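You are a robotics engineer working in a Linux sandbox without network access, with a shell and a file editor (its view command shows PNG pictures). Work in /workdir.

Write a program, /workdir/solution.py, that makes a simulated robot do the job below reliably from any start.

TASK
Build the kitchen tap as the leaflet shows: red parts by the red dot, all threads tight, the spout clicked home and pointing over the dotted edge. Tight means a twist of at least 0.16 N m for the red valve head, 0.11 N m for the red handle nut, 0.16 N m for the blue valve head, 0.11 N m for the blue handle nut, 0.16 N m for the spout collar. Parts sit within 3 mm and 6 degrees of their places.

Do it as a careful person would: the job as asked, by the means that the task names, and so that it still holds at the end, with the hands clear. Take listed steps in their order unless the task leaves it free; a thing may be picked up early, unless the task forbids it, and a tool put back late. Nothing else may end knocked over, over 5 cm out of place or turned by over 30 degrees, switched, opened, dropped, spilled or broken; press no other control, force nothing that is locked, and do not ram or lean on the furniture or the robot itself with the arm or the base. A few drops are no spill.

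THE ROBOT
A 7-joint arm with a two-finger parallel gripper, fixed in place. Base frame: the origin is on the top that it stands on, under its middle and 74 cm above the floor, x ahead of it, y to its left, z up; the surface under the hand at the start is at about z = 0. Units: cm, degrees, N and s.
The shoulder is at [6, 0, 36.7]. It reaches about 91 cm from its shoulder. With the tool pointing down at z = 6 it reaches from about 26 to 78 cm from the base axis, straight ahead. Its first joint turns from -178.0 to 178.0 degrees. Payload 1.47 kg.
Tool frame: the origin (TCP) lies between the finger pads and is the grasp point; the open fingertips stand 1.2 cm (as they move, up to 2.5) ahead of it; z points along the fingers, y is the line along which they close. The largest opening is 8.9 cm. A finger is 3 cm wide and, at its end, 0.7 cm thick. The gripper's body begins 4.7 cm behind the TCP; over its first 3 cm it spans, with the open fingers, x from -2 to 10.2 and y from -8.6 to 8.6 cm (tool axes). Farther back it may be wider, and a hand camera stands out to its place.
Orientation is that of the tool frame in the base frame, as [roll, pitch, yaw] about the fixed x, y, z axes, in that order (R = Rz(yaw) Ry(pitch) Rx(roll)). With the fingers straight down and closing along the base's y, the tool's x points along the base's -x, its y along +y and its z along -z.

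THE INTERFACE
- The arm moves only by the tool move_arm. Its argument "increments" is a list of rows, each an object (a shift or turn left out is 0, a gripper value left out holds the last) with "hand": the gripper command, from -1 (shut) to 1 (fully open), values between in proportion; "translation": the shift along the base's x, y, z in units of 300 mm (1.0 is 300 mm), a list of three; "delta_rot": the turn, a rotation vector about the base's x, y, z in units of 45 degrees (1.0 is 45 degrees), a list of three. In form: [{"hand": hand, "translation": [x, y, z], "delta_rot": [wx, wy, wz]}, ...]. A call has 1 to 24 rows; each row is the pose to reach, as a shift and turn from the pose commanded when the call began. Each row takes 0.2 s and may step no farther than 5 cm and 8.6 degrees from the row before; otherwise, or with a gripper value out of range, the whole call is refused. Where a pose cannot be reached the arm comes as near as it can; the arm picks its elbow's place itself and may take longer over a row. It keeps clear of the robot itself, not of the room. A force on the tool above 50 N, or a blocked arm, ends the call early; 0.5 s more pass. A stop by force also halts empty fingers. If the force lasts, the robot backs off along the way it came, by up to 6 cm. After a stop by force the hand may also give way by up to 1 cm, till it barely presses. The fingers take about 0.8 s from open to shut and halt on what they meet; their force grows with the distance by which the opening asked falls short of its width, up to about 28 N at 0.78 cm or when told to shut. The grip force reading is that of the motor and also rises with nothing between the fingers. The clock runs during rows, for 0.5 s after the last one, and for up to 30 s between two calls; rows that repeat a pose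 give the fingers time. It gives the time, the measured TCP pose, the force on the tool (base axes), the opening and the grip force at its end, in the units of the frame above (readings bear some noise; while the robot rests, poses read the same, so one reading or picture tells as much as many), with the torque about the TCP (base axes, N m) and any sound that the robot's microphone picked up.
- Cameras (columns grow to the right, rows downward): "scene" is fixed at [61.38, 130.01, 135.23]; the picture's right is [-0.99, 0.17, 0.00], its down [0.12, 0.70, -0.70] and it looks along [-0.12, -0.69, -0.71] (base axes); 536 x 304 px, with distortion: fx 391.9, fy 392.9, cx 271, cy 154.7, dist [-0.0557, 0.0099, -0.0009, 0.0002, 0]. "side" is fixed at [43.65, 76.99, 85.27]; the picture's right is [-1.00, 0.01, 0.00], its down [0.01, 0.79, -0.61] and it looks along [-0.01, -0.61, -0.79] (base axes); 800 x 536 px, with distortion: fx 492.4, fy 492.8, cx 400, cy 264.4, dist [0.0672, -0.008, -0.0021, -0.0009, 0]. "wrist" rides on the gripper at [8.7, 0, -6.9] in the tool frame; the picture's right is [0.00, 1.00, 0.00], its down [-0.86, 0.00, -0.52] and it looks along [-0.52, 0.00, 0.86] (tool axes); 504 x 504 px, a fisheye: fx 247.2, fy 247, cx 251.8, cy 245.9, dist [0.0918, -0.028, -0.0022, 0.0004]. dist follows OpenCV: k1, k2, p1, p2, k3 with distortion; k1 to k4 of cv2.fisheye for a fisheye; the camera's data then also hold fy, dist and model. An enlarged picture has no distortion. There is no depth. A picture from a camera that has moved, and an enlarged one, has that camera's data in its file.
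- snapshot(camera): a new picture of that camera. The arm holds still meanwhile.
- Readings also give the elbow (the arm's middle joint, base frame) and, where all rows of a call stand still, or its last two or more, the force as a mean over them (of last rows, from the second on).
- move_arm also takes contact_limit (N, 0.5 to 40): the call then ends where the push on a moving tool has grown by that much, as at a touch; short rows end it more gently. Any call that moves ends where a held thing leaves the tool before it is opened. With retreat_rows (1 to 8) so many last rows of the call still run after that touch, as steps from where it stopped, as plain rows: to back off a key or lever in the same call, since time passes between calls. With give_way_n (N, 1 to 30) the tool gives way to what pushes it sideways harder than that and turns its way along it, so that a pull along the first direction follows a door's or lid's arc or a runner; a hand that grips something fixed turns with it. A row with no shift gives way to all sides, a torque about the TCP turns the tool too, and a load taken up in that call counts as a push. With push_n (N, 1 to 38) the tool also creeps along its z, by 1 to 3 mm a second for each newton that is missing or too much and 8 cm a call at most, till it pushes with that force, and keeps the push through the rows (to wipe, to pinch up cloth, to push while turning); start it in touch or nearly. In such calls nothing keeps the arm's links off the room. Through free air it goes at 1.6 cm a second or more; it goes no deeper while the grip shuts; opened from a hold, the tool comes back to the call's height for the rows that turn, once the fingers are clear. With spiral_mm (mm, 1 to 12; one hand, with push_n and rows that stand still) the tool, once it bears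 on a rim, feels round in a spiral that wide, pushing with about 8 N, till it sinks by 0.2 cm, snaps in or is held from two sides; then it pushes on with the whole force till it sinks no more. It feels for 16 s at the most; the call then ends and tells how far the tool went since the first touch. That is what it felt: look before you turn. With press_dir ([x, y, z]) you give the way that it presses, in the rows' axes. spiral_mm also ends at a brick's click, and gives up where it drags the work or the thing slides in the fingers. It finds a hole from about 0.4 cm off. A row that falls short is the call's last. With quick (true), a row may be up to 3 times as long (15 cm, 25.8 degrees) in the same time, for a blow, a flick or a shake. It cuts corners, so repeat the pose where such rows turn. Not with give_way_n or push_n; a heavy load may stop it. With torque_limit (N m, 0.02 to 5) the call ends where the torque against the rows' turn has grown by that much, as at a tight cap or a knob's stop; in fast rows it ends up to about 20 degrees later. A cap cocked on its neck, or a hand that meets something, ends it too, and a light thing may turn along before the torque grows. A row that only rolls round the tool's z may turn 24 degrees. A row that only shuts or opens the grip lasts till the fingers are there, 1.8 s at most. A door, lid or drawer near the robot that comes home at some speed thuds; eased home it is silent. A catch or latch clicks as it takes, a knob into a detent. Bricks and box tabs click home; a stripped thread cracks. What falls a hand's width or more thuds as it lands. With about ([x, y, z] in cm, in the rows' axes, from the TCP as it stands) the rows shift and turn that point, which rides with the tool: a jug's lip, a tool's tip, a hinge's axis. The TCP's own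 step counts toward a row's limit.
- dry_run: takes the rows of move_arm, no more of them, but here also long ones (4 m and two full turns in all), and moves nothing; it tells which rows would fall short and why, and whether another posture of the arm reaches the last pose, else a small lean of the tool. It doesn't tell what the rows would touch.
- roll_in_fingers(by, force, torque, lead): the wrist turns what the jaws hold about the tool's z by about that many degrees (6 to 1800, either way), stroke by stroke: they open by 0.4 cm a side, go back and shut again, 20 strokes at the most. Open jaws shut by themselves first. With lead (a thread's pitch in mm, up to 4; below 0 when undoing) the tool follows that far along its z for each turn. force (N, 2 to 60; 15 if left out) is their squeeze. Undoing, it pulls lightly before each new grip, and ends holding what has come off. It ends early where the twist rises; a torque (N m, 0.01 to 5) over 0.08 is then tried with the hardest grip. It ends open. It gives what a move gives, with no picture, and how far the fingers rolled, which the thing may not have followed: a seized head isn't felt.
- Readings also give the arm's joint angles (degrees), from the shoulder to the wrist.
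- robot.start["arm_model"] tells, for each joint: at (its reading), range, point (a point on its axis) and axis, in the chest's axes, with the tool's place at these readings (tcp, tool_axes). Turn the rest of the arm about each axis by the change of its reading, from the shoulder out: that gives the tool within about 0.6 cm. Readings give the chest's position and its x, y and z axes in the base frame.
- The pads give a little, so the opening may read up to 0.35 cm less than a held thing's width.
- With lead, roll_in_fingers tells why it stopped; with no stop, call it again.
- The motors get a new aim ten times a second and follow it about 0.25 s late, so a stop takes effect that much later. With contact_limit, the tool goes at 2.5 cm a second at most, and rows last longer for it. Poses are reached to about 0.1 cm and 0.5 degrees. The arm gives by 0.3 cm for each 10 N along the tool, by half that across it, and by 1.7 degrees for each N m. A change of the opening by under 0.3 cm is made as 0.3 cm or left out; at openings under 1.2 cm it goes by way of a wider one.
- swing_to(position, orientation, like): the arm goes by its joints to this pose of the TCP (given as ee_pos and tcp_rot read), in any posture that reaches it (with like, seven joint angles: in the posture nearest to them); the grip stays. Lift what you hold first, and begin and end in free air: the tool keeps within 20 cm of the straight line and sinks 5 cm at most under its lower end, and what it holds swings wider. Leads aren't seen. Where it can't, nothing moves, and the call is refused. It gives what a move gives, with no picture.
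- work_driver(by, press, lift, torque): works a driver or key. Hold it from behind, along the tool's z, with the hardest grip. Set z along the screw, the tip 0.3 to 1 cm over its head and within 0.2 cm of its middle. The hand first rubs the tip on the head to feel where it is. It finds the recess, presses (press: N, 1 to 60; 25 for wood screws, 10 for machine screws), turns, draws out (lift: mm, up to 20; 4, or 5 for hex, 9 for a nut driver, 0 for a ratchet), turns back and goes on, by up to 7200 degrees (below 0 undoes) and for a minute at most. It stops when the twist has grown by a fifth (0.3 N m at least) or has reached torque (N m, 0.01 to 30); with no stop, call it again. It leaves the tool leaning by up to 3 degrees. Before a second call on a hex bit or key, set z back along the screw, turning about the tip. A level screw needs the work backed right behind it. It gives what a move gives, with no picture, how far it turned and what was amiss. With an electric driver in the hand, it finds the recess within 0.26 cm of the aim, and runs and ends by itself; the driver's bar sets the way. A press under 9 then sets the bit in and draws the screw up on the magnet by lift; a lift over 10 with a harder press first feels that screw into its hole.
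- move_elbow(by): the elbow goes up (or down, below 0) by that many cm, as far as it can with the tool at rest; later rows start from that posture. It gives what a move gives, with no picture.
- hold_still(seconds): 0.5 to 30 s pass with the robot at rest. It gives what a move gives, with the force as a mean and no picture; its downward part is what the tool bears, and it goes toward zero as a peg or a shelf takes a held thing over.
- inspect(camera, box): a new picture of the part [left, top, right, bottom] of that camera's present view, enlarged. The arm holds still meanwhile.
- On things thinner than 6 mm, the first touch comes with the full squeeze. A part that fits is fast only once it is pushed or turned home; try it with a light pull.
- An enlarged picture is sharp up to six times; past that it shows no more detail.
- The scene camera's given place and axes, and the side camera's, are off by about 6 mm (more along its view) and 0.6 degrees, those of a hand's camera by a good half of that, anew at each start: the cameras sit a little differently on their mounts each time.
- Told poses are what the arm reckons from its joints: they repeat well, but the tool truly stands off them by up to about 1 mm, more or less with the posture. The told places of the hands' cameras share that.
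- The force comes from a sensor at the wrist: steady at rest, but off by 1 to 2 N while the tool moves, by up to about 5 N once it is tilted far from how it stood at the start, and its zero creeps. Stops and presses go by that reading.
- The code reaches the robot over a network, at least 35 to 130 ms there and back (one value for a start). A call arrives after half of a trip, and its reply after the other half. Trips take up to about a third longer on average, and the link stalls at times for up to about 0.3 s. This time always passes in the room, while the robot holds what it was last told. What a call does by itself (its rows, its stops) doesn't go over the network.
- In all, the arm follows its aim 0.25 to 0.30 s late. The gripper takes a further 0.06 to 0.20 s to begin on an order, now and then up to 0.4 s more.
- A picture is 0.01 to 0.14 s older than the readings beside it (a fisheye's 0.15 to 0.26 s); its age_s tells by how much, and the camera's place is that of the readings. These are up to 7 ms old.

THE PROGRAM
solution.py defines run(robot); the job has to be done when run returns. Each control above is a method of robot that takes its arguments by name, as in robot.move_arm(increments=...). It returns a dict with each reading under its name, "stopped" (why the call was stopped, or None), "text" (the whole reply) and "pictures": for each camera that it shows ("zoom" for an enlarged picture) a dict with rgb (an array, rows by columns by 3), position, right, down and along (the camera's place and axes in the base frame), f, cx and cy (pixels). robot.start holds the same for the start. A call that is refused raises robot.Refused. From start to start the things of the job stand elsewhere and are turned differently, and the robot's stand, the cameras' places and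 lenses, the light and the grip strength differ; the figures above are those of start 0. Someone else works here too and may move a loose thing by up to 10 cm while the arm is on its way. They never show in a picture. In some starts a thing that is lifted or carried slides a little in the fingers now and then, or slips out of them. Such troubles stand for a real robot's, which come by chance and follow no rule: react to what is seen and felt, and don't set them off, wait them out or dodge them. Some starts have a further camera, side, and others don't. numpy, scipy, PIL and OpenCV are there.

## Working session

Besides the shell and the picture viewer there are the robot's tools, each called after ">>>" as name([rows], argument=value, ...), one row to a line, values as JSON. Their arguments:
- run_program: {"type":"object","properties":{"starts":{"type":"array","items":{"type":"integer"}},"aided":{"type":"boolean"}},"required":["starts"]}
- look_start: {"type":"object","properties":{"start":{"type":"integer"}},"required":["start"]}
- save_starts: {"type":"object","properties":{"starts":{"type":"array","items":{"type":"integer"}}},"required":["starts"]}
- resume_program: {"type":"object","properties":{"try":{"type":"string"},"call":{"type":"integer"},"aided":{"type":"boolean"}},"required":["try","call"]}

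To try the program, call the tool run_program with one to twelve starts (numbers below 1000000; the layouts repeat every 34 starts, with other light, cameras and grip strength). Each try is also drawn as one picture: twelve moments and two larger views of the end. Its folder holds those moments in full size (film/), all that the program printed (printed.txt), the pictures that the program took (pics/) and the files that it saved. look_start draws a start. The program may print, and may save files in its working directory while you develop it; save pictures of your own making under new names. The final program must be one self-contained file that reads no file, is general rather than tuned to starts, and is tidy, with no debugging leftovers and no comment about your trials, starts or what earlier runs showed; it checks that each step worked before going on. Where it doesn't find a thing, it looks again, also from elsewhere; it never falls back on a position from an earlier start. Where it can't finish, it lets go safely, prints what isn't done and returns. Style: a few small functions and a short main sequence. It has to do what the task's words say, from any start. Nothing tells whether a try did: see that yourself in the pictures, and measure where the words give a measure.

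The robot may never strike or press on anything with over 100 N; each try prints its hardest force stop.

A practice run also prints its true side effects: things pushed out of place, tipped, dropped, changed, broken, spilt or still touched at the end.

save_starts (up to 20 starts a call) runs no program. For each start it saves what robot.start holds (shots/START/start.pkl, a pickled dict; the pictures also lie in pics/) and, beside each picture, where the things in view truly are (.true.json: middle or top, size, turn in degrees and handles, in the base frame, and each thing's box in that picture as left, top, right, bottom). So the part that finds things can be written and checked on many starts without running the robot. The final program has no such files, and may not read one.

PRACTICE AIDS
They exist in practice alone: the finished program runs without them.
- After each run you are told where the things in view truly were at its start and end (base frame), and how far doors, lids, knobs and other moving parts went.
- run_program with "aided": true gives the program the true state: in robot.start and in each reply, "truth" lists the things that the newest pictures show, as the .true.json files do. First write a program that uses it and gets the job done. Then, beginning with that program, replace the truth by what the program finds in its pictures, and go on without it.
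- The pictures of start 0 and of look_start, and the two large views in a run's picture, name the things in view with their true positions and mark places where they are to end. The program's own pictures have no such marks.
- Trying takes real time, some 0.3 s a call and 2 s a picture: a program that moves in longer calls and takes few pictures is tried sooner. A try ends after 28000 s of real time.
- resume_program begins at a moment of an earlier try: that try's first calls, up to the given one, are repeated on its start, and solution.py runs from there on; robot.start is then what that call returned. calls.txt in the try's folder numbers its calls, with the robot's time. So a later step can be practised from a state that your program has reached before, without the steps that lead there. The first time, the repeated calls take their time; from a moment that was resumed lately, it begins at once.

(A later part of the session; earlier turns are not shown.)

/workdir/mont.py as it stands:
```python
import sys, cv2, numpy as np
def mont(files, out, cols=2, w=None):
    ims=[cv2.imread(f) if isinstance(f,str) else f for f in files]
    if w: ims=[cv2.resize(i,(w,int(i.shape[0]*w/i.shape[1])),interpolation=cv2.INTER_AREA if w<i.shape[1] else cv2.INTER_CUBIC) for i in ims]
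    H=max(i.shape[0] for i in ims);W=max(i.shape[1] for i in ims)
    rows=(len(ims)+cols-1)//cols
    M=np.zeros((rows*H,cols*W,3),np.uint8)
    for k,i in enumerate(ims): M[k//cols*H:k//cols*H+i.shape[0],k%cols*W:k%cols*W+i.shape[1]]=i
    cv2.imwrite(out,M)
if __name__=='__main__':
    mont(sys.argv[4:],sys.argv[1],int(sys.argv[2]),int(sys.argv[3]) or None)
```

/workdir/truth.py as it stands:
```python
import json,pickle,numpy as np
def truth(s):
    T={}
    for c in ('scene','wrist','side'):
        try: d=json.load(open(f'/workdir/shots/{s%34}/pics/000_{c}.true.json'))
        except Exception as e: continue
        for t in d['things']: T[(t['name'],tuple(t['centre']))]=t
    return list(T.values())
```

```bash
cd /workdir && wc -l src/* && cat src/p1_geometry.py src/p2_shapes.py
```

```text
   97 src/p1_geometry.py
  204 src/p2_shapes.py
  176 src/p3_vision.py
   54 src/p4_finding.py
  162 src/p5_arm.py
  693 total
"""Builds the kitchen tap of the leaflet.

Lengths are in cm and angles in degrees. A pose is a 4 x 4 matrix in the base frame; a part's own
frame lies in its middle, with z along its axis, upward as it sits on the tap.
"""
import functools
import itertools

import cv2
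import numpy as np
from scipy.spatial.transform import Rotation

X, Y, Z = np.eye(3)


# ---------------------------------------------------------------- geometry

def norm(v):
    return np.linalg.norm(v, axis=-1)


def unit(v):
    return v / (norm(v)[..., None] + 1e-12)


def wrap(angle, period=360):
    return (angle + period / 2) % period - period / 2


def heading(v):
    return np.degrees(np.arctan2(v[..., 1], v[..., 0]))


def angle_between(a, b):
    return np.degrees(np.arccos(np.clip((unit(a) * unit(b)).sum(-1), -1, 1)))


def shift(v):
    pose = np.tile(np.eye(4), np.shape(v)[:-1] + (1, 1))
    pose[..., :3, 3] = v
    return pose


def turn(axis, angle=1.0):
    vector = np.asarray(angle, float)[..., None] * axis
    pose = np.tile(np.eye(4), vector.shape[:-1] + (1, 1))
    matrices = Rotation.from_rotvec(vector.reshape(-1, 3), degrees=True).as_matrix()
    pose[..., :3, :3] = matrices.reshape(vector.shape[:-1] + (3, 3))
    return pose


def turn_between(start, end):
    """The rotation vector, in base axes, that leads from one pose to the other."""
    change = end[..., :3, :3] @ np.swapaxes(start[..., :3, :3], -1, -2)
    return Rotation.from_matrix(change).as_rotvec(degrees=True)


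def place_of(pose):
    return pose[..., :3, 3]


def axis_of(pose):
    return pose[..., :3, 2]


def tilt_of(pose):
    return angle_between(axis_of(pose), Z)


def carry(pose, points):
    """Points given in the pose's frame, in the outer frame."""
    return points @ np.swapaxes(pose[..., :3, :3], -1, -2) + pose[..., None, :3, 3]


def local(pose, points):
    return (points - pose[:3, 3]) @ pose[:3, :3]


def turned(pose, vector):
    """The pose, turned in place by a rotation vector in base axes."""
    return shift(place_of(pose)) @ turn(vector) @ shift(-place_of(pose)) @ pose


def aligned(pose, axis):
    """The pose, turned the shortest way till its z lies along the axis."""
    hinge = unit(np.cross(axis_of(pose), axis) + 1e-9 * X)
    return turned(pose, hinge * angle_between(axis_of(pose), axis))


def grid(*ranges):
    return np.stack(np.meshgrid(*ranges, indexing="ij"), -1).reshape(-1, len(ranges))


def disc(radius, step):
    line = np.arange(-round(radius / step), round(radius / step) + 1) * step
    points = grid(line, line, [0.0])
    return points[norm(points) <= radius + step / 2]


# ---------------------------------------------------------------- what the things look like

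BRASS, RED, BLUE, PLAIN = range(4)
CELL = 0.02


class Shape:
    """Sharp edges, round walls whose outline depends on the view, and coloured spots."""

    def __init__(self, spacing=0.1, round_about_z=False):
        self.spacing, self.round_about_z = spacing, round_about_z
        self.edges, self.walls, self.spots = np.zeros((0, 7)), np.zeros((0, 10)), np.zeros((0, 7))
        self.solid, self.centres = None, np.zeros((1, 3))

    def add_line(self, corners, weight=1.0):
        for a, b in zip(np.array(corners[:-1], float), np.array(corners[1:], float)):
            count = int(norm(b - a) / self.spacing) + 1
            points = a + np.outer((np.arange(count) + 0.5) / count, b - a)
            rest = np.tile([*unit(b - a), weight * norm(b - a) / count], (count, 1))
            self.edges = np.vstack([self.edges, np.hstack([points, rest])])

    def add_rim(self, pose, radius, weight=1.0):
        count = max(12, int(2 * np.pi * radius / self.spacing))
        ring = turn(Z, np.arange(count) * 360 / count)
        weights = np.full((count, 1), weight * 2 * np.pi * radius / count)
        rows = [carry(pose, ring[:, :3, 0] * radius), ring[:, :3, 1] @ pose[:3, :3].T, weights]
        self.edges = np.vstack([self.edges, np.hstack(rows)])

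    def add_wall(self, pose, profile, weight=1.0):
        """Profile rows are radius, height and, if the stretch from there on is fainter, its weight."""
        for a, b in zip(profile[:-1], profile[1:]):
            step = np.subtract(b[:2], a[:2])
            count = int(norm(step) / self.spacing) + 1
            share = weight * (a[2] if len(a) > 2 else 1) * norm(step) / count
            for k in range(count if step[1] > 0 else 0):
                radius, height = a[:2] + step * (k + 0.5) / count
                centre = place_of(pose) + axis_of(pose) * height
                row = [*centre, *axis_of(pose), radius, *unit(step)[::-1] * [1, -1], share]
                self.walls = np.vstack([self.walls, row])

    def add_spots(self, pose, radius, slope, colour):
        """A ring of spots whose surface faces outward (slope 0), up (90) or down (-90)."""
        ring = turn(Z, np.arange(0, 360, 30))[:, :3, 0]
        normals = ring * np.cos(np.radians(slope)) + Z * np.sin(np.radians(slope))
        rows = [carry(pose, ring * radius), normals @ pose[:3, :3].T, np.full((12, 1), colour)]
        self.spots = np.vstack([self.spots, np.hstack(rows)])

    def set_solid(self, profile):
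        """The turned body, one about each of the centres, that hides what lies behind it."""
        solid = np.zeros((1000, 200), np.uint8)
        cv2.fillPoly(solid, [np.int32([[p[0] / CELL, p[1] / CELL + 500] for p in profile])], 1)
        self.solid = cv2.erode(solid, np.ones((5, 5))) > 0

    def hidden(self, points, rays):
        if self.solid is None:
            return np.zeros(len(points), bool)
        nearest = self.centres[norm(points[:, None] - self.centres).argmin(1)]
        along = (points - nearest)[:, None] + rays[:, None] * np.geomspace(0.08, 7, 40)[:, None]
        rows = np.clip(along[..., 2] / CELL + 500, 0, 999).astype(int)
        columns = np.clip(norm(along[..., :2]) / CELL, 0, 199).astype(int)
        return self.solid[rows, columns].any(1)

    def outline(self, eye):
        """The edges seen from the eye: their points, the directions across them, their weights."""
        centre, axis, (radius, outward, upward, share) = *np.split(self.walls[:, :6], 2, 1), self.walls[:, 6:].T
        height = ((eye - centre) * axis).sum(1)
        facing = eye - centre - axis * height[:, None]
        cosine = (radius - upward * height / outward) / (norm(facing) + 1e-9)
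        rows = [self.edges]
        for side in (-1, 1):
            sine = side * np.sqrt(np.clip(1 - cosine ** 2, 0, 1))
            out = unit(facing) * cosine[:, None] + np.cross(axis, unit(facing)) * sine[:, None]
            points, normals = centre + out * radius[:, None], out * outward[:, None] + axis * upward[:, None]
            tangents = np.cross(normals, unit(eye - points))
            rising = abs((tangents * (axis * outward[:, None] - out * upward[:, None])).sum(1))
            weights = share * np.where(self.round_about_z, rising, np.maximum(rising, 0.7))
            rows.append(np.column_stack([points, tangents, weights])[abs(cosine) < 1])
        points, tangents, weights = np.split(np.vstack(rows), [3, 6], 1)
        rays = unit(eye - points)
        across = np.cross(tangents, rays)
        seen = ~self.hidden(points, rays)
        return points[seen], unit(across)[seen], (weights[:, 0] * norm(across))[seen]

    def visible_spots(self, eye):
        rays = unit(eye - self.spots[:, :3])
        seen = ((rays * self.spots[:, 3:6]).sum(1) > 0.3) & ~self.hidden(self.spots[:, :3], rays)
        return self.spots[seen, :3], self.spots[seen, 6].astype(int)


def turned_shape(profile, rims, spots, wall=1.0):
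    """A part made on a lathe. Heights count from its foot; rims are (radius, height, weight)."""
    shape = Shape(round_about_z=True)
    shape.height = max(p[1] for p in profile)
    shape.profile = [(p[0], p[1] - shape.height / 2, *p[2:]) for p in profile]
    shape.add_wall(np.eye(4), shape.profile, wall)
    shape.set_solid(shape.profile)
    for radius, height, weight in rims:
        shape.add_rim(shift(Z * (height - shape.height / 2)), radius, weight)
    for radius, height, slope, colour in spots:
        shape.add_spots(shift(Z * (height - shape.height / 2)), radius, slope, colour)
    return shape


def head_shape(colour):
    return turned_shape(
        [(0, 1), (1.24, 1), (1.24, 0), (1.6, 0), (1.6, 1), (1.45, 1, 0), (1.45, 2.7), (1.1, 2.7), (1.1, 3.4),
         (0.94, 3.6), (0.6, 3.6), (0.6, 4.1), (0.45, 4.1), (0.45, 5.7), (0.29, 5.7), (0.29, 6.52), (0.2, 6.6), (0, 6.6)],
        [(1.25, 0, 1), (1.59, 0.02, 1), (1.59, 0.99, 0.5), (1.1, 2.7, 0.7), (1.1, 3.4, 0.5), (0.94, 3.6, 0.5),
         (0.6, 3.6, 0.7), (0.59, 4.06, 0.5), (0.44, 5.66, 0.7), (0.21, 6.6, 1)],
        [(1.6, 0.5, 0, BRASS), (1.45, 1.8, 0, BRASS), (1.3, 2.7, 90, BRASS), (0.45, 4.9, 0, BRASS),
         (1.42, 0, -90, BRASS), (1.1, 3.0, 0, colour), (1.1, 3.2, 0, colour), (0.8, 3.6, 90, colour)])


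def nut_shape(colour):
    return turned_shape(
        [(0, 1), (0.3, 1), (0.3, 0), (1.12, 0, 0.5), (1.12, 1), (1.04, 1.05), (1.04, 1.3), (0.8, 1.46),
         (0.4, 1.57), (0, 1.6)],
        [(0.32, 0, 1), (1.12, 0, 0.7), (1.06, 1.05, 0.7), (1.04, 1.3, 1)],
        [(0.8, 1.46, 60, colour), (0.5, 1.55, 75, colour), (1.04, 1.2, 0, colour), (0.7, 0, -90, PLAIN)])


def handle_shape():
    shape = turned_shape([(0.5, 0), (1.05, 0, 0.3), (1.05, 1.55), (1, 1.6), (0.5, 1.6)],
                         [(0.5, 1.6, 2), (1.04, 1.58, 1), (0.5, 0, 1), (1.02, 0.03, 0.3)], [(0.8, 1.6, 90, PLAIN)])
    shape.round_about_z = False
    ball = [(0.52 * np.sin(a), 2.3 - 0.52 * np.cos(a)) for a in np.linspace(0.7, 3.1, 14)]
    for spin in range(0, 360, 90):
        shape.add_wall(turn(Z, spin) @ shift(Z * 0.15) @ turn(Y, 90), [(0.33, 1.1)] + ball, 0.6)
    return shape


def spout_shape():
    """The spout's frame lies where its stem begins to bend, with x towards the outlet."""
    shape = Shape(0.25)
    shape.add_wall(np.eye(4), [(0.83, -9.5), (0.83, 0)])
    for bend in np.arange(3.75, 180, 7.5):
        shape.add_wall(shift(X * 5) @ turn(Y, bend) @ shift(X * -5), [(0.83, -0.33), (0.83, 0.33)])
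    shape.add_wall(shift(X * 10), [(1.03, -2.13), (1.03, -0.44)])
    for height in (-2.13, -0.44):
        shape.add_rim(shift([10, 0, height]), 1.03, 0.4)
    return shape


SOCKET_PITCH, DECK, SHOULDER, MOUTH = 9.0, 4.5, 7.1, 8.2
DOT = np.array([9.1, 5.08, DECK])


def rectangle(half_x, half_y, corner=0.0):
    """A rectangle without its rounded corners."""
    shape = Shape(0.3)
    for side in (-1, 1):
        shape.add_line([(corner - half_x, side * half_y, 0), (half_x - corner, side * half_y, 0)])
        shape.add_line([(side * half_x, corner - half_y, 0), (side * half_x, half_y - corner, 0)])
    return shape


def tap_shape(with_sockets):
    """The body, with x from the blue to the red socket and y towards the dots; z counts from the table."""
    shape = Shape() if with_sockets else rectangle(13.5, 6, 0.8)
    shape.edges[:, :3] += [0, 1.14, DECK - 0.12]
    shape.centres = np.outer([-1, 0, 1], X * SOCKET_PITCH)
    profile = [(0, DECK), (1.5, DECK), (1.5, 7), (1.4, SHOULDER), (1.18, SHOULDER), (1.18, 8.1), (1.1, MOUTH),
               (0.935, MOUTH), (0.935, 5), (0, 5)]
    shape.set_solid(profile)
    for centre in shape.centres if with_sockets else ():
        shape.add_wall(shift(centre), profile[1:3])
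        for radius, height, weight in [(0.935, MOUTH, 2), (1.5, 7, 0.5), (1.5, DECK, 0.7)]:
            shape.add_rim(shift(centre + Z * height), radius, weight)
    for side, colour in ((-1, BLUE), (1, RED)):
        shape.add_rim(shift(DOT * [side, 1, 1]), 0.75, 1 if with_sockets else 3)
    return shape


SHAPES = {
    "rosette": turned_shape(
        [(1.56, 0), (2.8, 0), (2.8, 0.83), (2.5, 1), (2, 1.1), (1.56, 1.11)],
        [(1.56, 1.11, 1.5), (2.8, 0.83, 1), (1.56, 0, 1), (2.8, 0, 0.3)], [(2.1, 1.1, 90, PLAIN)], 0.4),
    "plunger": turned_shape(
        [(0, 0), (0.86, 0), (0.86, 0.86), (0.3, 0.86), (0.3, 3.68), (0.2, 3.8), (0, 3.8)],
        [(0.86, 0.04, 0.6), (0.86, 0.48, 0.5), (0.86, 0.86, 1), (0.3, 3.68, 1), (0.2, 3.8, 0.5)],
        [(0.6, 0.86, 90, BRASS), (0.3, 2, 0, BRASS), (0.3, 3, 0, BRASS)]),
    "gasket": turned_shape(
        [(1.23, 0), (1.5, 0), (1.5, 0.3), (1.23, 0.3)],
        [(1.23, 0.27, 1), (1.23, 0.03, 1), (1.5, 0.03, 1), (1.5, 0.27, 1)], [(1.37, 0.3, 90, RED)]),
    "red head": head_shape(RED),
    "blue head": head_shape(BLUE),
    "collar": turned_shape(
        [(1.24, 0), (1.8, 0), (1.8, 1.14), (1.34, 1.88), (1, 1.88), (0.93, 1), (1.24, 1)],
        [(1, 1.88, 1.5), (1.34, 1.88, 1.5), (1.8, 1.14, 0.7), (1.8, 0, 0.5), (1.24, 0, 1), (0.95, 1, 0.5)],
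        [(1.17, 1.88, 90, PLAIN), (1.8, 0.6, 0, PLAIN), (1.5, 0, -90, PLAIN)], 0.4),
    "shroud": turned_shape(
        [(1.85, 0), (2.14, 0), (2.04, 3), (1.98, 3.9), (1.87, 4.45), (1.7, 4.9), (1.34, 5.5), (0.7, 5.5), (0.7, 5),
         (1.2, 5), (1.7, 3)],
        [(1.34, 5.5, 1.5), (0.7, 5.5, 1.5), (2.14, 0, 0.5), (1.9, 0, 1)],
        [(1, 5.5, 90, PLAIN), (2.1, 2, 0, PLAIN)], 0.5),
    "spout": spout_shape(),
    "handle": handle_shape(),
    "red nut": nut_shape(RED),
    "blue nut": nut_shape(BLUE),
    "deck": tap_shape(False),
    "sockets": tap_shape(True),
}
```

```bash
cd /workdir && cat src/p3_vision.py src/p4_finding.py src/p5_arm.py
```

```text
# ---------------------------------------------------------------- seeing

BINS = 8
FAINT = 0.04


class View:
    """An enlarged wrist picture, with what the matching needs of it."""

    def __init__(self, picture, distance, mount):
        self.told = shift(picture["position"])
        self.told[:3, :3] = np.array([picture["right"], picture["down"], picture["along"]]).T
        self.pose, self.rgb = self.told @ mount, picture["rgb"]
        self.f, self.centre = picture["f"], np.array([picture["cx"], picture["cy"]])
        self.pixel = distance / self.f

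    @property
    def eye(self):
        return place_of(self.pose)

    def project(self, points):
        seen = local(self.pose, points)
        return seen[..., :2] / np.maximum(seen[..., 2:], 1e-3) * self.f + self.centre

    def shows(self, points, margin=2):
        pixels = self.project(points)
        return ((pixels > margin) & (pixels < np.array(self.rgb.shape[1::-1]) - 1 - margin)).all(-1)

    def logs(self, zoom=1.0):
        small = cv2.resize(self.rgb, None, fx=zoom, fy=zoom, interpolation=cv2.INTER_AREA)
        return np.log(cv2.GaussianBlur(small.astype(np.float32), (0, 0), 0.7 if self.pixel / zoom > 0.04 else 1.2) + 8)

    def sample(self, image, points, zoom=1.0):
        pixels = np.float32((self.project(points) + 0.5) * zoom - 0.5)
        return cv2.remap(image, pixels, None, cv2.INTER_LINEAR, borderMode=cv2.BORDER_REPLICATE)

    def coarse(self):
        """The zoom of a coarse copy, and its maps: edges by direction, then the colours."""
        zoom = min(1.0, self.pixel / 0.07)
        logs = self.logs(zoom)
        down, right = np.gradient(logs, axis=(0, 1))
        slopes = [norm(right * np.cos(a) + down * np.sin(a)) for a in np.arange(BINS) * np.float32(np.pi / BINS)]
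        maps = [saturate(slopes[k] - slopes[k - BINS // 2]) for k in range(BINS)]
        maps = [cv2.GaussianBlur(cv2.dilate(m, np.ones((2, 2)), anchor=(0, 0)) / 2 + cv2.dilate(m, np.ones((2, 2))) / 2,
                                 (0, 0), 0.7) for m in maps] + colours(logs)
        return zoom, np.pad(np.uint8(np.array(maps) * 255), ((0, 0), (1, 1), (1, 1)))


def saturate(slope):
    slope = np.maximum(slope, 0)
    return slope / (slope + FAINT)


def colours(logs):
    """How much each pixel is brass, red, blue or none of them."""
    warm, yellow = logs[..., 0] - logs[..., 1], logs[..., 1] - logs[..., 2]
    shares = [(yellow - 0.5 * warm - 0.33) / 0.2, (warm - 0.8 * yellow - 0.17) / 0.15, (-warm - yellow - 0.25) / 0.3]
    shares = [np.clip(share, 0, 1) for share in shares]
    return shares + [1 - np.maximum.reduce(shares)]


def edges_in(view, logs, shape, pose, span):
    """For the shape's outline at this pose: how far off the picture's edges lie, and how clear they are."""
    points, across, weights = shape.outline(local(pose, view.eye))
    points, across = carry(pose, points), across @ pose[:3, :3].T
    shown = view.shows(points, 4)
    points, across, weights = points[shown], across[shown], weights[shown]
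    if len(points) == 0:
        return points, across, weights, weights, weights
    count = int(span / view.pixel) + 2
    steps = np.arange(-count, count + 1) * view.pixel
    lines = points[:, None] + across[:, None] * steps[:, None]
    along = np.cross(across, unit(view.eye - points))[:, None] * view.pixel
    before, after = view.sample(logs, lines - along), view.sample(logs, lines + along)
    slope = norm(np.gradient(before + after, axis=1)) / 2
    clear = saturate(slope - norm(after - before) / 2)
    peak = (slope >= np.roll(slope, 1, 1)) & (slope >= np.roll(slope, -1, 1))
    best = (peak * clear * np.exp(-(steps / (span + view.pixel)) ** 2))[:, 1:-1].argmax(1) + 1
    rows = np.arange(len(best))
    low, top, high = slope[rows, best - 1], slope[rows, best], slope[rows, best + 1]
    offsets = steps[best] + view.pixel * np.clip((high - low) / (2 * (2 * top - low - high) + 1e-9), -1, 1)
    return points, across, weights, offsets, clear[rows, best] * peak[rows, best]


def fit(shape, pose, views, spans=(0.2, 0.12, 0.08, 0.05), slack=(2, 2, 2, 30, 30, 30), calibrate=False):
    """Moves the pose, by about its slack at most, till the outline lies on the pictures' edges.

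    Gives the pose and how well it fits, from 0 to 1. To calibrate, the camera's mount is moved as well.
    """
    logs = [view.logs() for view in views]
    slack = np.array([*slack, *np.array([0.3, 0.3, 0.3, 0.4, 0.4, 0.4]) * (1 if calibrate else 1e-6)])
    stiffness, moved = np.diag((0.02 / slack) ** 2), np.zeros(12)
    for span in spans:
        rows = []
        for view, image in zip(views, logs):
            points, across, weights, offsets, clear = edges_in(view, image, shape, pose, span)
            swing, sway = (np.radians(np.cross(points - c, across)) for c in (place_of(pose), view.eye))
            axes, noise = view.pose[:3, :3], np.hypot(span / 3, view.pixel / 2)
            rows.append(np.column_stack([across, swing, -across @ axes, -sway @ axes, offsets,
                                         weights * clear * (0.02 / noise) ** 2 * 10, np.full(len(clear), noise)]))
        rows = np.vstack(rows)
        effect, (offsets, weights, noise), step = rows[:, :12], rows[:, 12:].T, np.zeros(12)
        for _ in range(5):
            trust = effect.T * weights / (1 + ((offsets - effect @ step) / noise) ** 2)
            step = np.linalg.solve(trust @ effect + stiffness, trust @ offsets - stiffness @ moved)
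        pose, moved = shift(step[:3]) @ turned(pose, step[3:6]), moved + step
        for view in views if calibrate else ():
            view.pose = view.pose @ shift(step[6:9]) @ turn(step[9:])
    return pose, mean_of_best([agreement(view, image, shape, pose) for view, image in zip(views, logs)])


def agreement(view, logs, shape, pose):
    """How well one picture bears out the shape at this pose, by its edges and its colours."""
    _, _, weights, offsets, clear = edges_in(view, logs, shape, pose, 0.03)
    if weights.sum() < 1:
        return np.nan
    edges = (weights * clear * np.exp(-(offsets / np.hypot(0.05, view.pixel)) ** 2)).sum() / weights.sum()
    spots, colour = shape.visible_spots(local(pose, view.eye))
    shown = view.shows(carry(pose, spots))
    if not shown.any():
        return edges
    shares = np.array(colours(view.sample(logs, carry(pose, spots[shown])[None])[0]))
    return edges * (0.3 + 0.7 * min(shares[c, colour[shown] == c].mean() for c in set(colour[shown])))


def mean_of_best(scores):
    """The mean over the views, without the worst if there are over two: something may be in the way."""
    scores = np.sort([score for score in scores if not np.isnan(score)])
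    return float(scores[int(len(scores) > 2):].mean()) if len(scores) else 0.0


@functools.lru_cache(maxsize=4000)
def template(shape, polar, azimuth):
    """Forty points of the outline and twelve coloured spots, as seen from this direction."""
    eye = axis_of(turn(Z, azimuth) @ turn(Y, polar)) * 40
    points, across, weights = shape.outline(eye)
    chosen = np.searchsorted(np.cumsum(weights), (np.arange(40) + 0.5) / 40 * weights.sum())
    spots, colour = shape.visible_spots(eye)
    if len(spots) == 0:
        spots, colour = np.zeros((1, 3)), np.array([PLAIN])
    picked = np.linspace(0, len(spots) - 1, 12).round().astype(int)
    return np.vstack([points[chosen], spots[picked]]), across[chosen], colour[picked]


def coarse_scores(view, shape, poses, offsets):
    """How well each pose, shifted by each offset, lies on the picture's edges and colours."""
    toward = unit(np.einsum("nij,ni->nj", poses[:, :3, :3], view.eye - place_of(poses)))
    azimuth = heading(toward)
    if shape.round_about_z:
        poses, azimuth = poses @ turn(Z, azimuth), azimuth * 0
    keys = zip(np.round(angle_between(toward, Z) / 4) * 4, np.round(azimuth / 15) * 15)
    points, across, colour = (np.array(column) for column in zip(*(template(shape, *key) for key in keys)))
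    points = carry(poses, points)
    pixels = view.project(points)
    across = view.project(points[:, :40] + 0.01 * across @ np.swapaxes(poses[:, :3, :3], 1, 2)) - pixels[:, :40]
    layer = np.hstack([np.round(heading(across) / 180 * BINS).astype(int) % BINS, BINS + colour])
    zoom, maps = view.coarse
    middle = points.mean((0, 1))
    slides = np.int16(np.round((view.project(middle + offsets) - view.project(middle)) * zoom))
    pixels = np.int16(np.clip(np.round((pixels + 0.5) * zoom + 0.5), -9999, 9999))
    columns = np.clip(pixels[..., 0, None] + slides[:, 0], 0, maps.shape[2] - 1)
    rows = np.clip(pixels[..., 1, None] + slides[:, 1], 0, maps.shape[1] - 1)
    values = maps.ravel()[(layer[..., None] * maps.shape[1] + rows).astype(np.int32) * maps.shape[2] + columns]
    edges, tint = values[:, :40].mean(1, dtype=np.float32), values[:, 40:].mean(1, dtype=np.float32)
    return edges / 255 * (0.3 + 0.7 * tint / 255)


def search(shape, poses, offsets, views, count=3):
    """The few best of the poses, each at its best offset, with their coarse scores."""
    scores = np.sort([coarse_scores(view, shape, poses, offsets) for view in views], 0)
    scores = scores[int(len(views) > 2):].mean(0)
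    best = np.argsort(-scores.max(1))[:count]
    return [(shift(offsets[scores[k].argmax()]) @ poses[k], scores[k].max()) for k in best]


# ---------------------------------------------------------------- finding things

MAP_CELL, MAP_SIZE = 0.25, 800
MAP_CORNER = np.array([-100.0, -100.0])


def top_view(view, image, height):
    """The picture as a map of the level at this height, and which cells of the map it shows."""
    corner = local(view.pose, np.array([*MAP_CORNER, height]))
    lens = np.array([[view.f, 0, view.centre[0]], [0, view.f, view.centre[1]], [0, 0, 1]])
    matrix = lens @ np.column_stack([view.pose[0, :3] * MAP_CELL, view.pose[1, :3] * MAP_CELL, corner])
    image, shown = (cv2.warpPerspective(source, matrix, (MAP_SIZE, MAP_SIZE), flags=cv2.WARP_INVERSE_MAP | 1)
                    for source in (image, np.ones(image.shape[:2], np.float32)))
    cells = np.arange(MAP_SIZE)
    ahead = matrix[2, 0] * cells + matrix[2, 1] * cells[:, None] + matrix[2, 2] > 0
    return image, (shown > 0.99) & ahead


def value_at(values, points):
    cells = np.clip(np.round((points[..., :2] - MAP_CORNER) / MAP_CELL).astype(int), 0, MAP_SIZE - 1)
    return values[cells[..., 1], cells[..., 0]]


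def blur(image, width):
    return cv2.GaussianBlur(image, (0, 0), width)


def peaks(values, apart, count, least=0.0):
    """The places of a map's highest peaks."""
    size = 2 * int(apart / MAP_CELL) + 1
    rows, columns = np.nonzero((values == cv2.dilate(values, np.ones((size, size)))) & (values > least))
    best = np.argsort(-values[rows, columns])[:count]
    return np.column_stack([MAP_CORNER + MAP_CELL * np.column_stack([columns[best], rows[best]]), np.zeros(len(best))])


ON_TABLE = (2, 2, 0.001, 0.001, 0.001, 5)


def tap_in(view):
    """The body's pose by its red and its blue dot, and how well it fits."""
    logs, shown = top_view(view, view.logs(), DECK)
    warm, yellow = logs[..., 0] - logs[..., 1], logs[..., 1] - logs[..., 2]
    shown = cv2.erode(np.uint8(shown), np.ones((9, 9)))
    reds, blues = (peaks((blur(tint, 1.5) - blur(tint, 5)) * shown, 2, 12, 0.01)
                   for tint in (warm - 0.5 * yellow, -warm - yellow))
    results = [(None, 0)]
    for red, blue in itertools.product(reds, blues):
        if abs(norm(red - blue) - 2 * DOT[0]) < 1.2:
            pose = shift((red + blue) / 2) @ turn(Z, heading(red - blue)) @ shift(-Y * DOT[1])
            pose, score = fit(SHAPES["deck"], pose, [view], (0.8, 0.4, 0.2), ON_TABLE)
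            results.append((pose, score * view.shows(carry(pose, SHAPES["deck"].edges[:, :3])).mean()))
    return max(results, key=lambda result: result[1])


# ---------------------------------------------------------------- the arm and the room it needs

FOOT, SHOULDER_JOINT = X * 6, np.array([6, 0, 36.7])
DOWN = turn(X, 180)
WIDEST = 8.9


class Trouble(Exception):
    """A step did not go as it should."""


def box(pose, half, corner=0.0):
    """An obstacle; with corners rounded by its half width it is a cylinder."""
    return pose, np.array(half, float), corner


def cylinder(pose, radius, low, high):
    return box(pose @ shift(Z * (low + high) / 2), (radius, radius, (high - low) / 2), radius)


STAND = [box(shift([-0.5, 4.25, 5]), (13.5, 17.25, 5)), cylinder(shift(FOOT), 7, 10, 40),
         cylinder(shift([-10, 17, 0]), 5, 10, 100)]


def gaps(obstacles, poses, balls):
    """How far each ball (x, y, z, radius), riding on each pose, stays off the table and the obstacles."""
    points = carry(poses, balls[:, :3])
    least = points[..., 2].copy()
    for pose, half, corner in obstacles:
        near = norm(points - place_of(pose)) < norm(half) + balls[:, 3] + 3
        beyond = abs(local(pose, points[near])) - half
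        aside = np.maximum(norm(np.maximum(beyond[:, :2] + corner, 0)) - corner, 0)
        least[near] = np.minimum(least[near], np.hypot(aside, np.maximum(beyond[:, 2], 0)))
    return least - balls[:, 3]


def fingertip(opening):
    """How far the fingertips stand ahead of the TCP."""
    return np.sqrt(5.5 ** 2 - ((opening - 1.9) / 2) ** 2) - 2.98


def hand_balls(opening):
    """Balls that fill the fingers, the hand and the wrist, with a margin that grows towards the wrist."""
    pad, tip = opening / 2, fingertip(opening)
    half = np.vstack([
        grid([-1.5, -0.5, 0.5, 1.5], [pad + 0.05, pad + 0.7], [tip], [0.08]),
        grid([-0.9, 0.9], [pad + 0.5], [tip - 0.8], [0.7]),
        grid([-0.8, 0.8], [pad + 0.8], [tip - 1.8, tip - 3], [1]),
        grid([-0.5, 0.5], [pad + 1.7], [tip - 4.4], [1.5]),
        grid([0], [pad + 2.4], [-3.9], [1.9]), grid([0], [pad / 2 + 4.4], [-6.5], [2.4]),
        grid([-0.3, 2], [1.2, 3.7], [-6.5], [2.1]), grid([0.8], [2.5], [-9, -12], [3.6]),
        grid([-4.9], [1.2], [-9.5, -11.7], [2.5]), grid([6], [0.5], [-7.8, -10.5], [2]),
        grid([9.3], [0.5], [-7.8], [2.2]), grid([0], [0], [-16, -21], [6]), grid([0], [0], [-30], [12])])
    return np.vstack([half, (half * [1, -1, 1, 1])[half[:, 1] > 0]])


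def polar(pose):
    """Reach, bearing and height from the arm's foot, the tool's lean (two figures) and its twist."""
    out = place_of(pose) - FOOT
    own = turn(Z, -heading(out)) @ pose @ DOWN
    lean = unit(np.cross(Z, axis_of(own))) * tilt_of(own)[..., None]
    twist = heading((turn(-lean) @ own)[..., :3, 0])
    return np.stack([norm(out[..., :2]), heading(out), out[..., 2], lean[..., 0], lean[..., 1], twist], -1)


def from_polar(rows):
    reach, bearing, height, _, _, twist = rows.T
    out = shift(np.outer(reach, X) + np.outer(height, Z))
    return shift(FOOT) @ turn(Z, bearing) @ out @ turn(rows[:, 3:] * [1, 1, 0]) @ turn(Z, twist) @ DOWN


def effort(poses):
    """How awkward each pose is for the arm; infinite where it is surely out of reach."""
    wrist = place_of(poses) - 27 * axis_of(poses)
    near, far = norm((wrist - FOOT)[..., :2]), norm(wrist - SHOULDER_JOINT)
    _, _, _, aside, inward, twist = np.moveaxis(polar(poses), -1, 0)
    cost = (np.maximum(21 - near, 0) / 2) ** 2 + (np.maximum(far - 68, 0) / 2) ** 2
    cost += (twist / 130) ** 4 + (aside / 45) ** 2 + (inward / 55) ** 2
    return np.where((near > 15) & (far < 76) & (abs(twist) < 170) & (np.hypot(aside, inward) < 66), cost, np.inf)


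def line(start, end, step=4.5):
    """Poses along the straight way, without the start."""
    way, spin = place_of(end) - place_of(start), turn_between(start, end)
    count = int(max(norm(way) / step, norm(spin) / min(8, 4 * step))) + 1
    return [shift(way * k / count) @ turned(start, spin * k / count) for k in range(1, count + 1)]


def arch(start, end, height):
    """Poses along the way up to this height, round the arm's foot and down."""
    first, last = polar(start), polar(end)
    corners = [first, first.copy(), last.copy(), last]
    corners[1][2], corners[2][2] = max(first[2], height), max(last[2], height)
    rows = []
    for a, b in zip(corners[:-1], corners[1:]):
        reach, bearing, rise, *lean, twist = b - a
        length = norm(np.array([reach, rise, np.radians(bearing) * max(a[0], b[0])]))
        angle = np.hypot(norm(np.array(lean)), abs(bearing + twist)) + 0.3 * min(abs(bearing), abs(twist))
        count = int(max(length / 4, angle / 6.5)) + 1
        rows += [a + (b - a) * k / count for k in range(1, count + 1)] + [b] * (count > 1)
    return from_polar(np.array(rows))


class Arm:
    """The robot's controls in terms of poses."""

    def __init__(self, robot):
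        self.robot, self.asked, self.mount = robot, WIDEST, np.eye(4)
        self.note(robot.start)
        self.aim = self.pose
        self.lens = robot.start["pictures"]["wrist"]
        self.camera = np.linalg.inv(self.pose) @ View(self.lens, 1, self.mount).pose

    def note(self, reply):
        self.reply, self.opening, self.pose = reply, reply["opening"], shift(reply["ee_pos"])
        self.pose[:3, :3] = Rotation.from_euler("xyz", reply["tcp_rot"], degrees=True).as_matrix()
        return reply

    def rows(self, poses):
        return [{"hand": float(np.clip(2 * self.asked / WIDEST - 1, -1, 1)),
                 "translation": ((place_of(pose) - place_of(self.aim)) / 30).tolist(),
                 "delta_rot": (turn_between(self.aim, pose) / 45).tolist()} for pose in poses]

    def follow(self, poses, **limits):
        """Moves through the poses; tells whether the arm got through them."""
        for first in range(0, len(poses), 20):
            part = poses[first:first + 20]
            self.note(self.robot.move_arm(increments=self.rows(part), **limits))
            short = self.reply["stopped"] or norm(place_of(self.pose) - place_of(part[-1])) > 1.5
            self.aim = self.pose if short else part[-1]
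            if short:
                return False
        return True

    def go(self, pose, step=4.5, **limits):
        return self.follow(line(self.aim, pose, step), **limits)

    def settle(self):
        self.note(self.robot.hold_still(seconds=0.5))

    def set_opening(self, opening):
        self.asked = opening
        self.follow([self.aim])

    def can_follow(self, poses):
        """Whether a dry run reaches all the poses."""
        poses = [poses[k] for k in np.unique(np.linspace(0, len(poses) - 1, 24).round().astype(int))]
        return not self.robot.dry_run(increments=self.rows(poses))["would fall short"]

    def look(self, target, radius):
        """An enlarged picture of a ball round the target."""
        seen = local(self.pose @ self.camera, target)
        off = np.radians(angle_between(seen, Z))
        middle = unit(seen[:2]) * off * (1 + self.lens["dist"][0] * off ** 2 + self.lens["dist"][1] * off ** 4)
        middle = middle * self.lens["f"] + [self.lens["cx"], self.lens["cy"]]
        half = max(42, self.lens["f"] * np.arctan(radius / norm(seen)))
        size = np.array(self.lens["rgb"].shape[1::-1])
        middle = np.clip(middle, half, size - half)
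        reply = self.robot.inspect(camera="wrist", box=[int(v) for v in (*(middle - half), *(middle + half))])
        return View(reply["pictures"]["zoom"], norm(seen), self.mount)
```

```bash
cd /workdir && cat dv.py && cat runs/012_start4/solution.py && cat build.sh py
```

```text
"dev helpers"
import sys,glob,re,pickle,time; sys.path.insert(0,'/workdir')
from tap import *
from mont import mont
from truth import truth
np.set_printoptions(precision=2,suppress=True,linewidth=190)
KIND={'chrome rosette':'rosette','fibre gasket':'gasket','valve plunger':'plunger','chrome shroud':'shroud','cross handle':'handle','red valve head':'red head','blue valve head':'blue head','red handle nut':'red nut','blue handle nut':'blue nut','spout collar':'collar'}
def dataset(s): return pickle.load(open(glob.glob(f'/workdir/runs/00[68]_start{s}/views.pkl')[0],'rb'))
STARTS=[0,1,2,4,5,7,10,11,13,14,16,18,23,25,27,31]
def mk(v,mount=np.eye(4),z=1.0):
    A=np.array([v['right'],v['down'],v['along']]).T; d=A@[(252-v['cx'])/v['f'],(252-v['cy'])/v['f'],1]
    return View(v,(z-v['position'][2])/d[2],mount)
def overlay(view,items,crop=None,size=400,gamma=.7):
    im=(255*(view.rgb[...,::-1]/255.)**gamma).astype(np.uint8); o=np.zeros(2); k=size/im.shape[1]
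    if crop is not None:
        c=view.project(np.array(crop[0],float)); h=crop[1]/local(view.pose,np.array(crop[0],float))[2]*view.f; k=size/(2*h); o=c-h
    im=cv2.warpAffine(im,np.array([[k,0,-o[0]*k],[0,k,-o[1]*k]]),(size,size),flags=cv2.INTER_CUBIC)
    for sh,pose in items:
        sh=SHAPES[sh] if isinstance(sh,str) else sh
        p,_,w=sh.outline(local(pose,view.eye))
        for u in (view.project(carry(pose,p[::2]))-o)*k:
            if abs(u).max()<3000: cv2.circle(im,(int(u[0]*16),int(u[1]*16)),10,(0,255,0),-1,cv2.LINE_AA,4)
    return im
def tpose(t): return shift(t['centre'])@turn(Z,t['yaw'])@turn(Y,t['tilt'])
def mount(s):
    x=np.load(f'/workdir/cal{s}.npy'); return shift(x[:3])@turn(np.degrees(x[3:6]))
def parfit(make,x0,views,spans,free=None):
    "make(x)->(shape,pose); fits x by edges"
    x=np.array(x0,float); logs=[v.logs() for v in views]
    from scipy.spatial import cKDTree
    for span in spans:
        sh,pose=make(x); J=[];r=[];W=[]
        alt=[make(x+0.02*np.eye(len(x))[k]) for k in range(len(x))]
        for v,L in zip(views,logs):
            p,a,w,o,c=edges_in(v,L,sh,pose,span)
            if len(p)==0: continue
            cols=[]
            for s2,p2 in alt:
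                q=carry(p2,s2.outline(local(p2,v.eye))[0]); d,i=cKDTree(q).query(p)
                cols.append(np.clip(((q[i]-p)*a).sum(1)/0.02,-2,2)*(d<.15))
            J.append(np.array(cols).T); r.append(o); W.append(w*c)
        J=np.vstack(J);r=np.hstack(r);W=np.hstack(W); st=np.zeros(len(x))
        for _ in range(5):
            T=J.T*W/(1+((r-J@st)/(span/3))**2); st=np.linalg.solve(T@J+.02*np.eye(len(x)),T@r)
        x+=st
    return x
def loadpic(f,M=np.eye(4),z=3):
    import json
    j=json.load(open(f[:-4]+'.json')); j['rgb']=cv2.imread(f)[...,::-1].copy(); j['position']=np.array(j['position']); return mk(j,M,z)
def devarm(robot,M):
    if 'wrist' not in (robot.start.get('pictures') or {}):
        r=robot.hold_still(seconds=.5); r['pictures']=robot.snapshot(camera='wrist')['pictures']; robot.start=r
    a=Arm(robot); a.mount=M; return a
_log=None
def say(*x):
    global _log
    if _log is None: _log=open('log.txt','w')
    print(*x,file=_log,flush=True)
def extra(r): return ' '.join(l for l in r['text'].split('\n') if not re.match(r'(clock|ee_pos|tcp_rot|force|torque|opening|grasp_force|joint|elbow|chest|mean|stopped in)',l))[:300]
def shapefit(make,x0,groups,spans):
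    "groups: [(pose,views)], all poses fitted along with the shape's figures"
    from scipy.spatial import cKDTree
    x=np.array(x0,float); poses=[g[0] for g in groups]; n=len(x)
    for span in spans:
        sh=make(x); alt=[make(x+0.01*np.eye(n)[k]) for k in range(n)]; J=[];r=[];W=[]
        for gi,(_,views) in enumerate(groups):
            pose=poses[gi]
            for v in views:
                p,a,w,o,c=edges_in(v,v.logs(),sh,pose,span)
                if len(p)==0: continue
                B=np.zeros((len(p),n+6*len(groups)))
                for k,s2 in enumerate(alt):
                    q=carry(pose,s2.outline(local(pose,v.eye))[0]); d,i=cKDTree(q).query(p); B[:,k]=np.clip(((q[i]-p)*a).sum(1)/0.01,-2,2)*(d<.04)
                B[:,n+6*gi:n+6*gi+6]=np.hstack([a,np.radians(np.cross(p-place_of(pose),a))*10])
                J.append(B); r.append(o); W.append(w*c)
        J=np.vstack(J);r=np.hstack(r);W=np.hstack(W); st=np.zeros(J.shape[1])
        for _ in range(5):
            T=J.T*W/(1+((r-J@st)/(span/3))**2); st=np.linalg.solve(T@J+.02*np.eye(len(st)),T@r)
        x+=st[:n]; poses=[shift(st[n+6*g:n+6*g+3])@turned(P,10*st[n+6*g+3:n+6*g+6]) for g,P in enumerate(poses)]
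    return x,poses
def profile_view(v,P,h,rmax=2,k=130,gamma=.55,shape=None):
    ax=axis_of(P); e=unit(np.cross(ax,v.eye-place_of(P))); foot=place_of(P)-ax*h/2
    hs=np.arange(-.5,h+.5,1/k); rs=np.arange(-rmax,rmax,1/k)
    im=v.sample(v.rgb,foot+hs[None,:,None]*ax+rs[:,None,None]*e); im=(255*(im[...,::-1]/255.)**gamma).astype(np.uint8).copy()
    for a in np.arange(0,h+.5,.5): cv2.putText(im,f'{a:g}',(int((a+.5)*k)-5,24),0,.4,(0,255,255)); cv2.line(im,(int((a+.5)*k),0),(int((a+.5)*k),10),(0,255,255))
    if shape is not None:
        for s in(-1,1): cv2.polylines(im,[np.int32([((p[1]+h/2+.5)*k,(s*p[0]+rmax)*k) for p in shape.profile])],False,(0,255,0))
    return im
import sys,os,time,pickle,re
sys.path.insert(0,'/workdir')
from dv import *
def run(robot):
    s=4;T,M=pickle.load(open('/workdir/taps.pkl','rb'))[s]
    a=devarm(robot,M); keep=[]
    def st(tag):
        r=a.reply; say(' ',tag,r['clock'],place_of(a.pose),'F',r['force'],'T',r['torque'],'open',r['opening'],r['grasp_force'],'q3,7',r['joint angles'][2::4],'|',str(r['stopped'])[:50],'|',extra(r))
    def tool(p,tw=0,tilt=0):
        b=heading(np.array(p)-FOOT); return shift(p)@turn(Z,b)@turn(Y,tilt)@turn(Z,tw)@DOWN
    def travel(g,h=26):
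        a.follow(arch(a.aim,g,h))
        if abs(a.reply['joint angles'][2])>25: a.note(robot.move_elbow(by=30))
        a.settle()
    def screw(c,z,w,torque,lead):
        a.set_opening(w+1.2); g=shift(c+Z*(z+fingertip(w))-place_of(a.aim))@aligned(a.aim,-Z); a.go(shift(Z*2)@g,2); a.go(g,.5,contact_limit=4); st('at screw')
        for k in range(4):
            a.note(robot.roll_in_fingers(by=1080,force=15,torque=torque,lead=lead)); a.aim=a.pose; a.asked=a.opening; st('roll')
            if a.reply['stopped']: break
        a.go(a.aim@shift(-Z*7),2); a.settle(); keep.append(overlay(a.look(c+Z*(z+1),4),[]))
    def do(name,P,w,tipz,u,entry,seat,tw=0,tw2=0,tilt=0,grip=0):
        sh=SHAPES[name]; say(name)
        a.set_opening(w+1.6)
        def grasp(P):
            g=tool(place_of(P),tw,tilt); g[2,3]=P[2,3]-sh.height/2+tipz; return g@shift([1.0*(tilt>0),0,-fingertip(w)])
        g=grasp(P); vs=[]
        travel(tool(place_of(g)+[3*(tilt>0),0,9],tw+70,tilt*1.3)); vs.append(a.look(place_of(P),4))
        travel(g@shift(-Z*7),0); vs.append(a.look(place_of(P),4))
        P2,sc=fit(sh,P,vs,(.2,.1,.06,.04)); say('  fit',place_of(P2)-place_of(P),tilt_of(P2),sc); P=aligned(P2,Z); g=grasp(P)
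        a.go(g@shift(-Z*1.5),3); a.go(g,.5,contact_limit=4); st('down')
        a.set_opening(grip); st('shut'); held=np.linalg.inv(a.pose)@P; held[1,3]=0
        a.go(shift(Z*5)@a.aim,2); a.settle()
        def inhand():
            v=a.look(place_of(a.pose@held),4.5); P2,sc=fit(sh,a.pose@held,[v],(.3,.2,.1,.06,.04),(.3,.3,.3,3,3,3)); h2=np.linalg.inv(a.pose)@P2
            say('  held',place_of(held),place_of(h2),angle_between(axis_of(held),axis_of(h2)),sc); keep.append(overlay(v,[(sh,P2)]))
        inhand()
        c=carry(T,np.array([[u,0,0]]))[0]
        def at(z):
            g=tool(c+Z*z,tw2); g=turned(g,turn_between(g@held,aligned(g@held,Z)))
            if name=='handle': g=turned(g,-Z*wrap(heading((g@held)[:3,0])-heading(T[:3,0]),90))
            return shift(c+Z*(z+sh.height/2)-place_of(g@held))@g
        foot=lambda: place_of(a.pose@held)-c-Z*sh.height/2
        a.aim=a.pose
        travel(at(entry+1.5)); inhand()
        e=foot()*[1,1,0]; a.go(shift(-e)@at(entry+.4),.5); a.settle(); e=e+foot()*[1,1,0]
        a.go(shift(-e)@at(seat-.5),.3,contact_limit=4); st('put'); say('  foot',foot()); z=foot()[2]
        a.set_opening(w+1.2); a.go(a.aim@shift(-Z*7),2); a.settle()
        v=a.look(c+Z*(seat+1),4); P2,sc=max([fit(sh,shift(c+Z*(zz+sh.height/2))@turn(Z,heading(T[:3,0])),[v],(.2,.1,.06,.04),(.05,.05,1,3,3,30)) for zz in np.linspace(seat,z,4)],key=lambda r:r[1]); say('  seen',place_of(P2)-c-Z*sh.height/2,tilt_of(P2),sc); keep.append(overlay(v,[(sh,P2)]))
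        mont(keep,'keep.png',6,300); return c,P2[2,3]-sh.height/2
    U=lambda *p: shift(p)
    cb=carry(T,np.array([[-9,0,0]]))[0]
    screw(cb,8.1+1.3,3.0,.2,2)
    do('shroud',U(36.9,-4.1,3.95),4.1,2.3,-9,14.2,5.85)
    do('handle',U(25,-1.2,2.0),4.3,.3,-9,14.2,11.4,tw=48)
    c,z=do('blue nut',U(17.3,-8.2,2.0),2.26,.35,-9,14.3,13,tilt=20)
    screw(cb,z+.2,2.26,.14,1)
    do('rosette',U(7,65.8,.56),5.6,.1,0,8.2,4.75)
    do('gasket',U(17,42.2,2.15),3,-.35,0,8.2,7.15,tw=15)
    c,z=do('collar',U(17.6,-16.6,2.14),3.6,.15,0,8.2,7.4,tw=60)
    screw(c,z+.2,3.6,.2,2)
    # spout
    sh=SHAPES['spout']; P=shift([33.6,-19,14.6])@turn(Z,180); vs=[]
    for p,tw,tilt in (([30,-8,32],60,0),([30,-28,32],-60,0),([38,-18,34],0,10)):
        travel(tool(p,tw,tilt),34); vs.append(a.look(carry(P,np.array([[4,0,-2.]]))[0],11))
    (P,_),=search(sh,P@turn(Z,np.arange(-12,13,3.)),disc(2,.15),vs,1)
    P,sc=fit(sh,P,vs,(.5,.3,.2,.1,.06)); say('spout',place_of(P),axis_of(P),heading(P[:3,0]),sc); keep+=[overlay(v,[(sh,P)]) for v in vs]
    g=P@shift(Z*(fingertip(1.66)-.5))@turn(Z,180)@DOWN
    a.set_opening(3.5); travel(g@shift(-Z*9),34); a.go(g@shift(-Z*3),3); a.go(g,.5,contact_limit=4); st('down'); a.set_opening(0); st('shut'); held=np.linalg.inv(a.pose)@P
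    a.go(a.aim@shift(-Z*6),.5,contact_limit=15); a.settle(); st('out')
    v=a.look(carry(a.pose@held,np.array([[0,0,-8.]]))[0],8); keep.append(overlay(v,[(sh,a.pose@held)])); pickle.dump((v,a.pose@held),open('foot.pkl','wb'))
    at=lambda z: T@shift(Z*z)@turn(Z,90)@np.linalg.inv(held)
    travel(at(26),32); v=a.look(c+Z*11,4); keep.append(overlay(v,[(sh,a.pose@held),('sockets',T)])); pickle.dump((v,a.pose@held),open('foot2.pkl','wb'))
    a.go(at(17),.3,contact_limit=4); st('touch'); say(place_of(a.pose@held)-c)
    for f in (8,14,20,26,32):
        a.follow([a.aim]*5,push_n=f); a.aim=a.pose; st(f'push {f}'); say(place_of(a.pose@held)-c)
        if 'click' in a.reply['text']: break
    v=a.look(c+Z*10,4); keep.append(overlay(v,[]))
    a.go(a.aim@shift(-Z*1.2),.2,contact_limit=f+4); st('pull')
    a.set_opening(3.5); a.go(a.aim@shift(-Z*9),2)
    mont(keep,'keep.png',6,300)
#!/bin/sh
cd /workdir && cat src/p*.py > tap.py
#!/bin/sh
cd /workdir && PYTHONPATH=/workdir:$PYTHONPATH exec python3 "$@"
```

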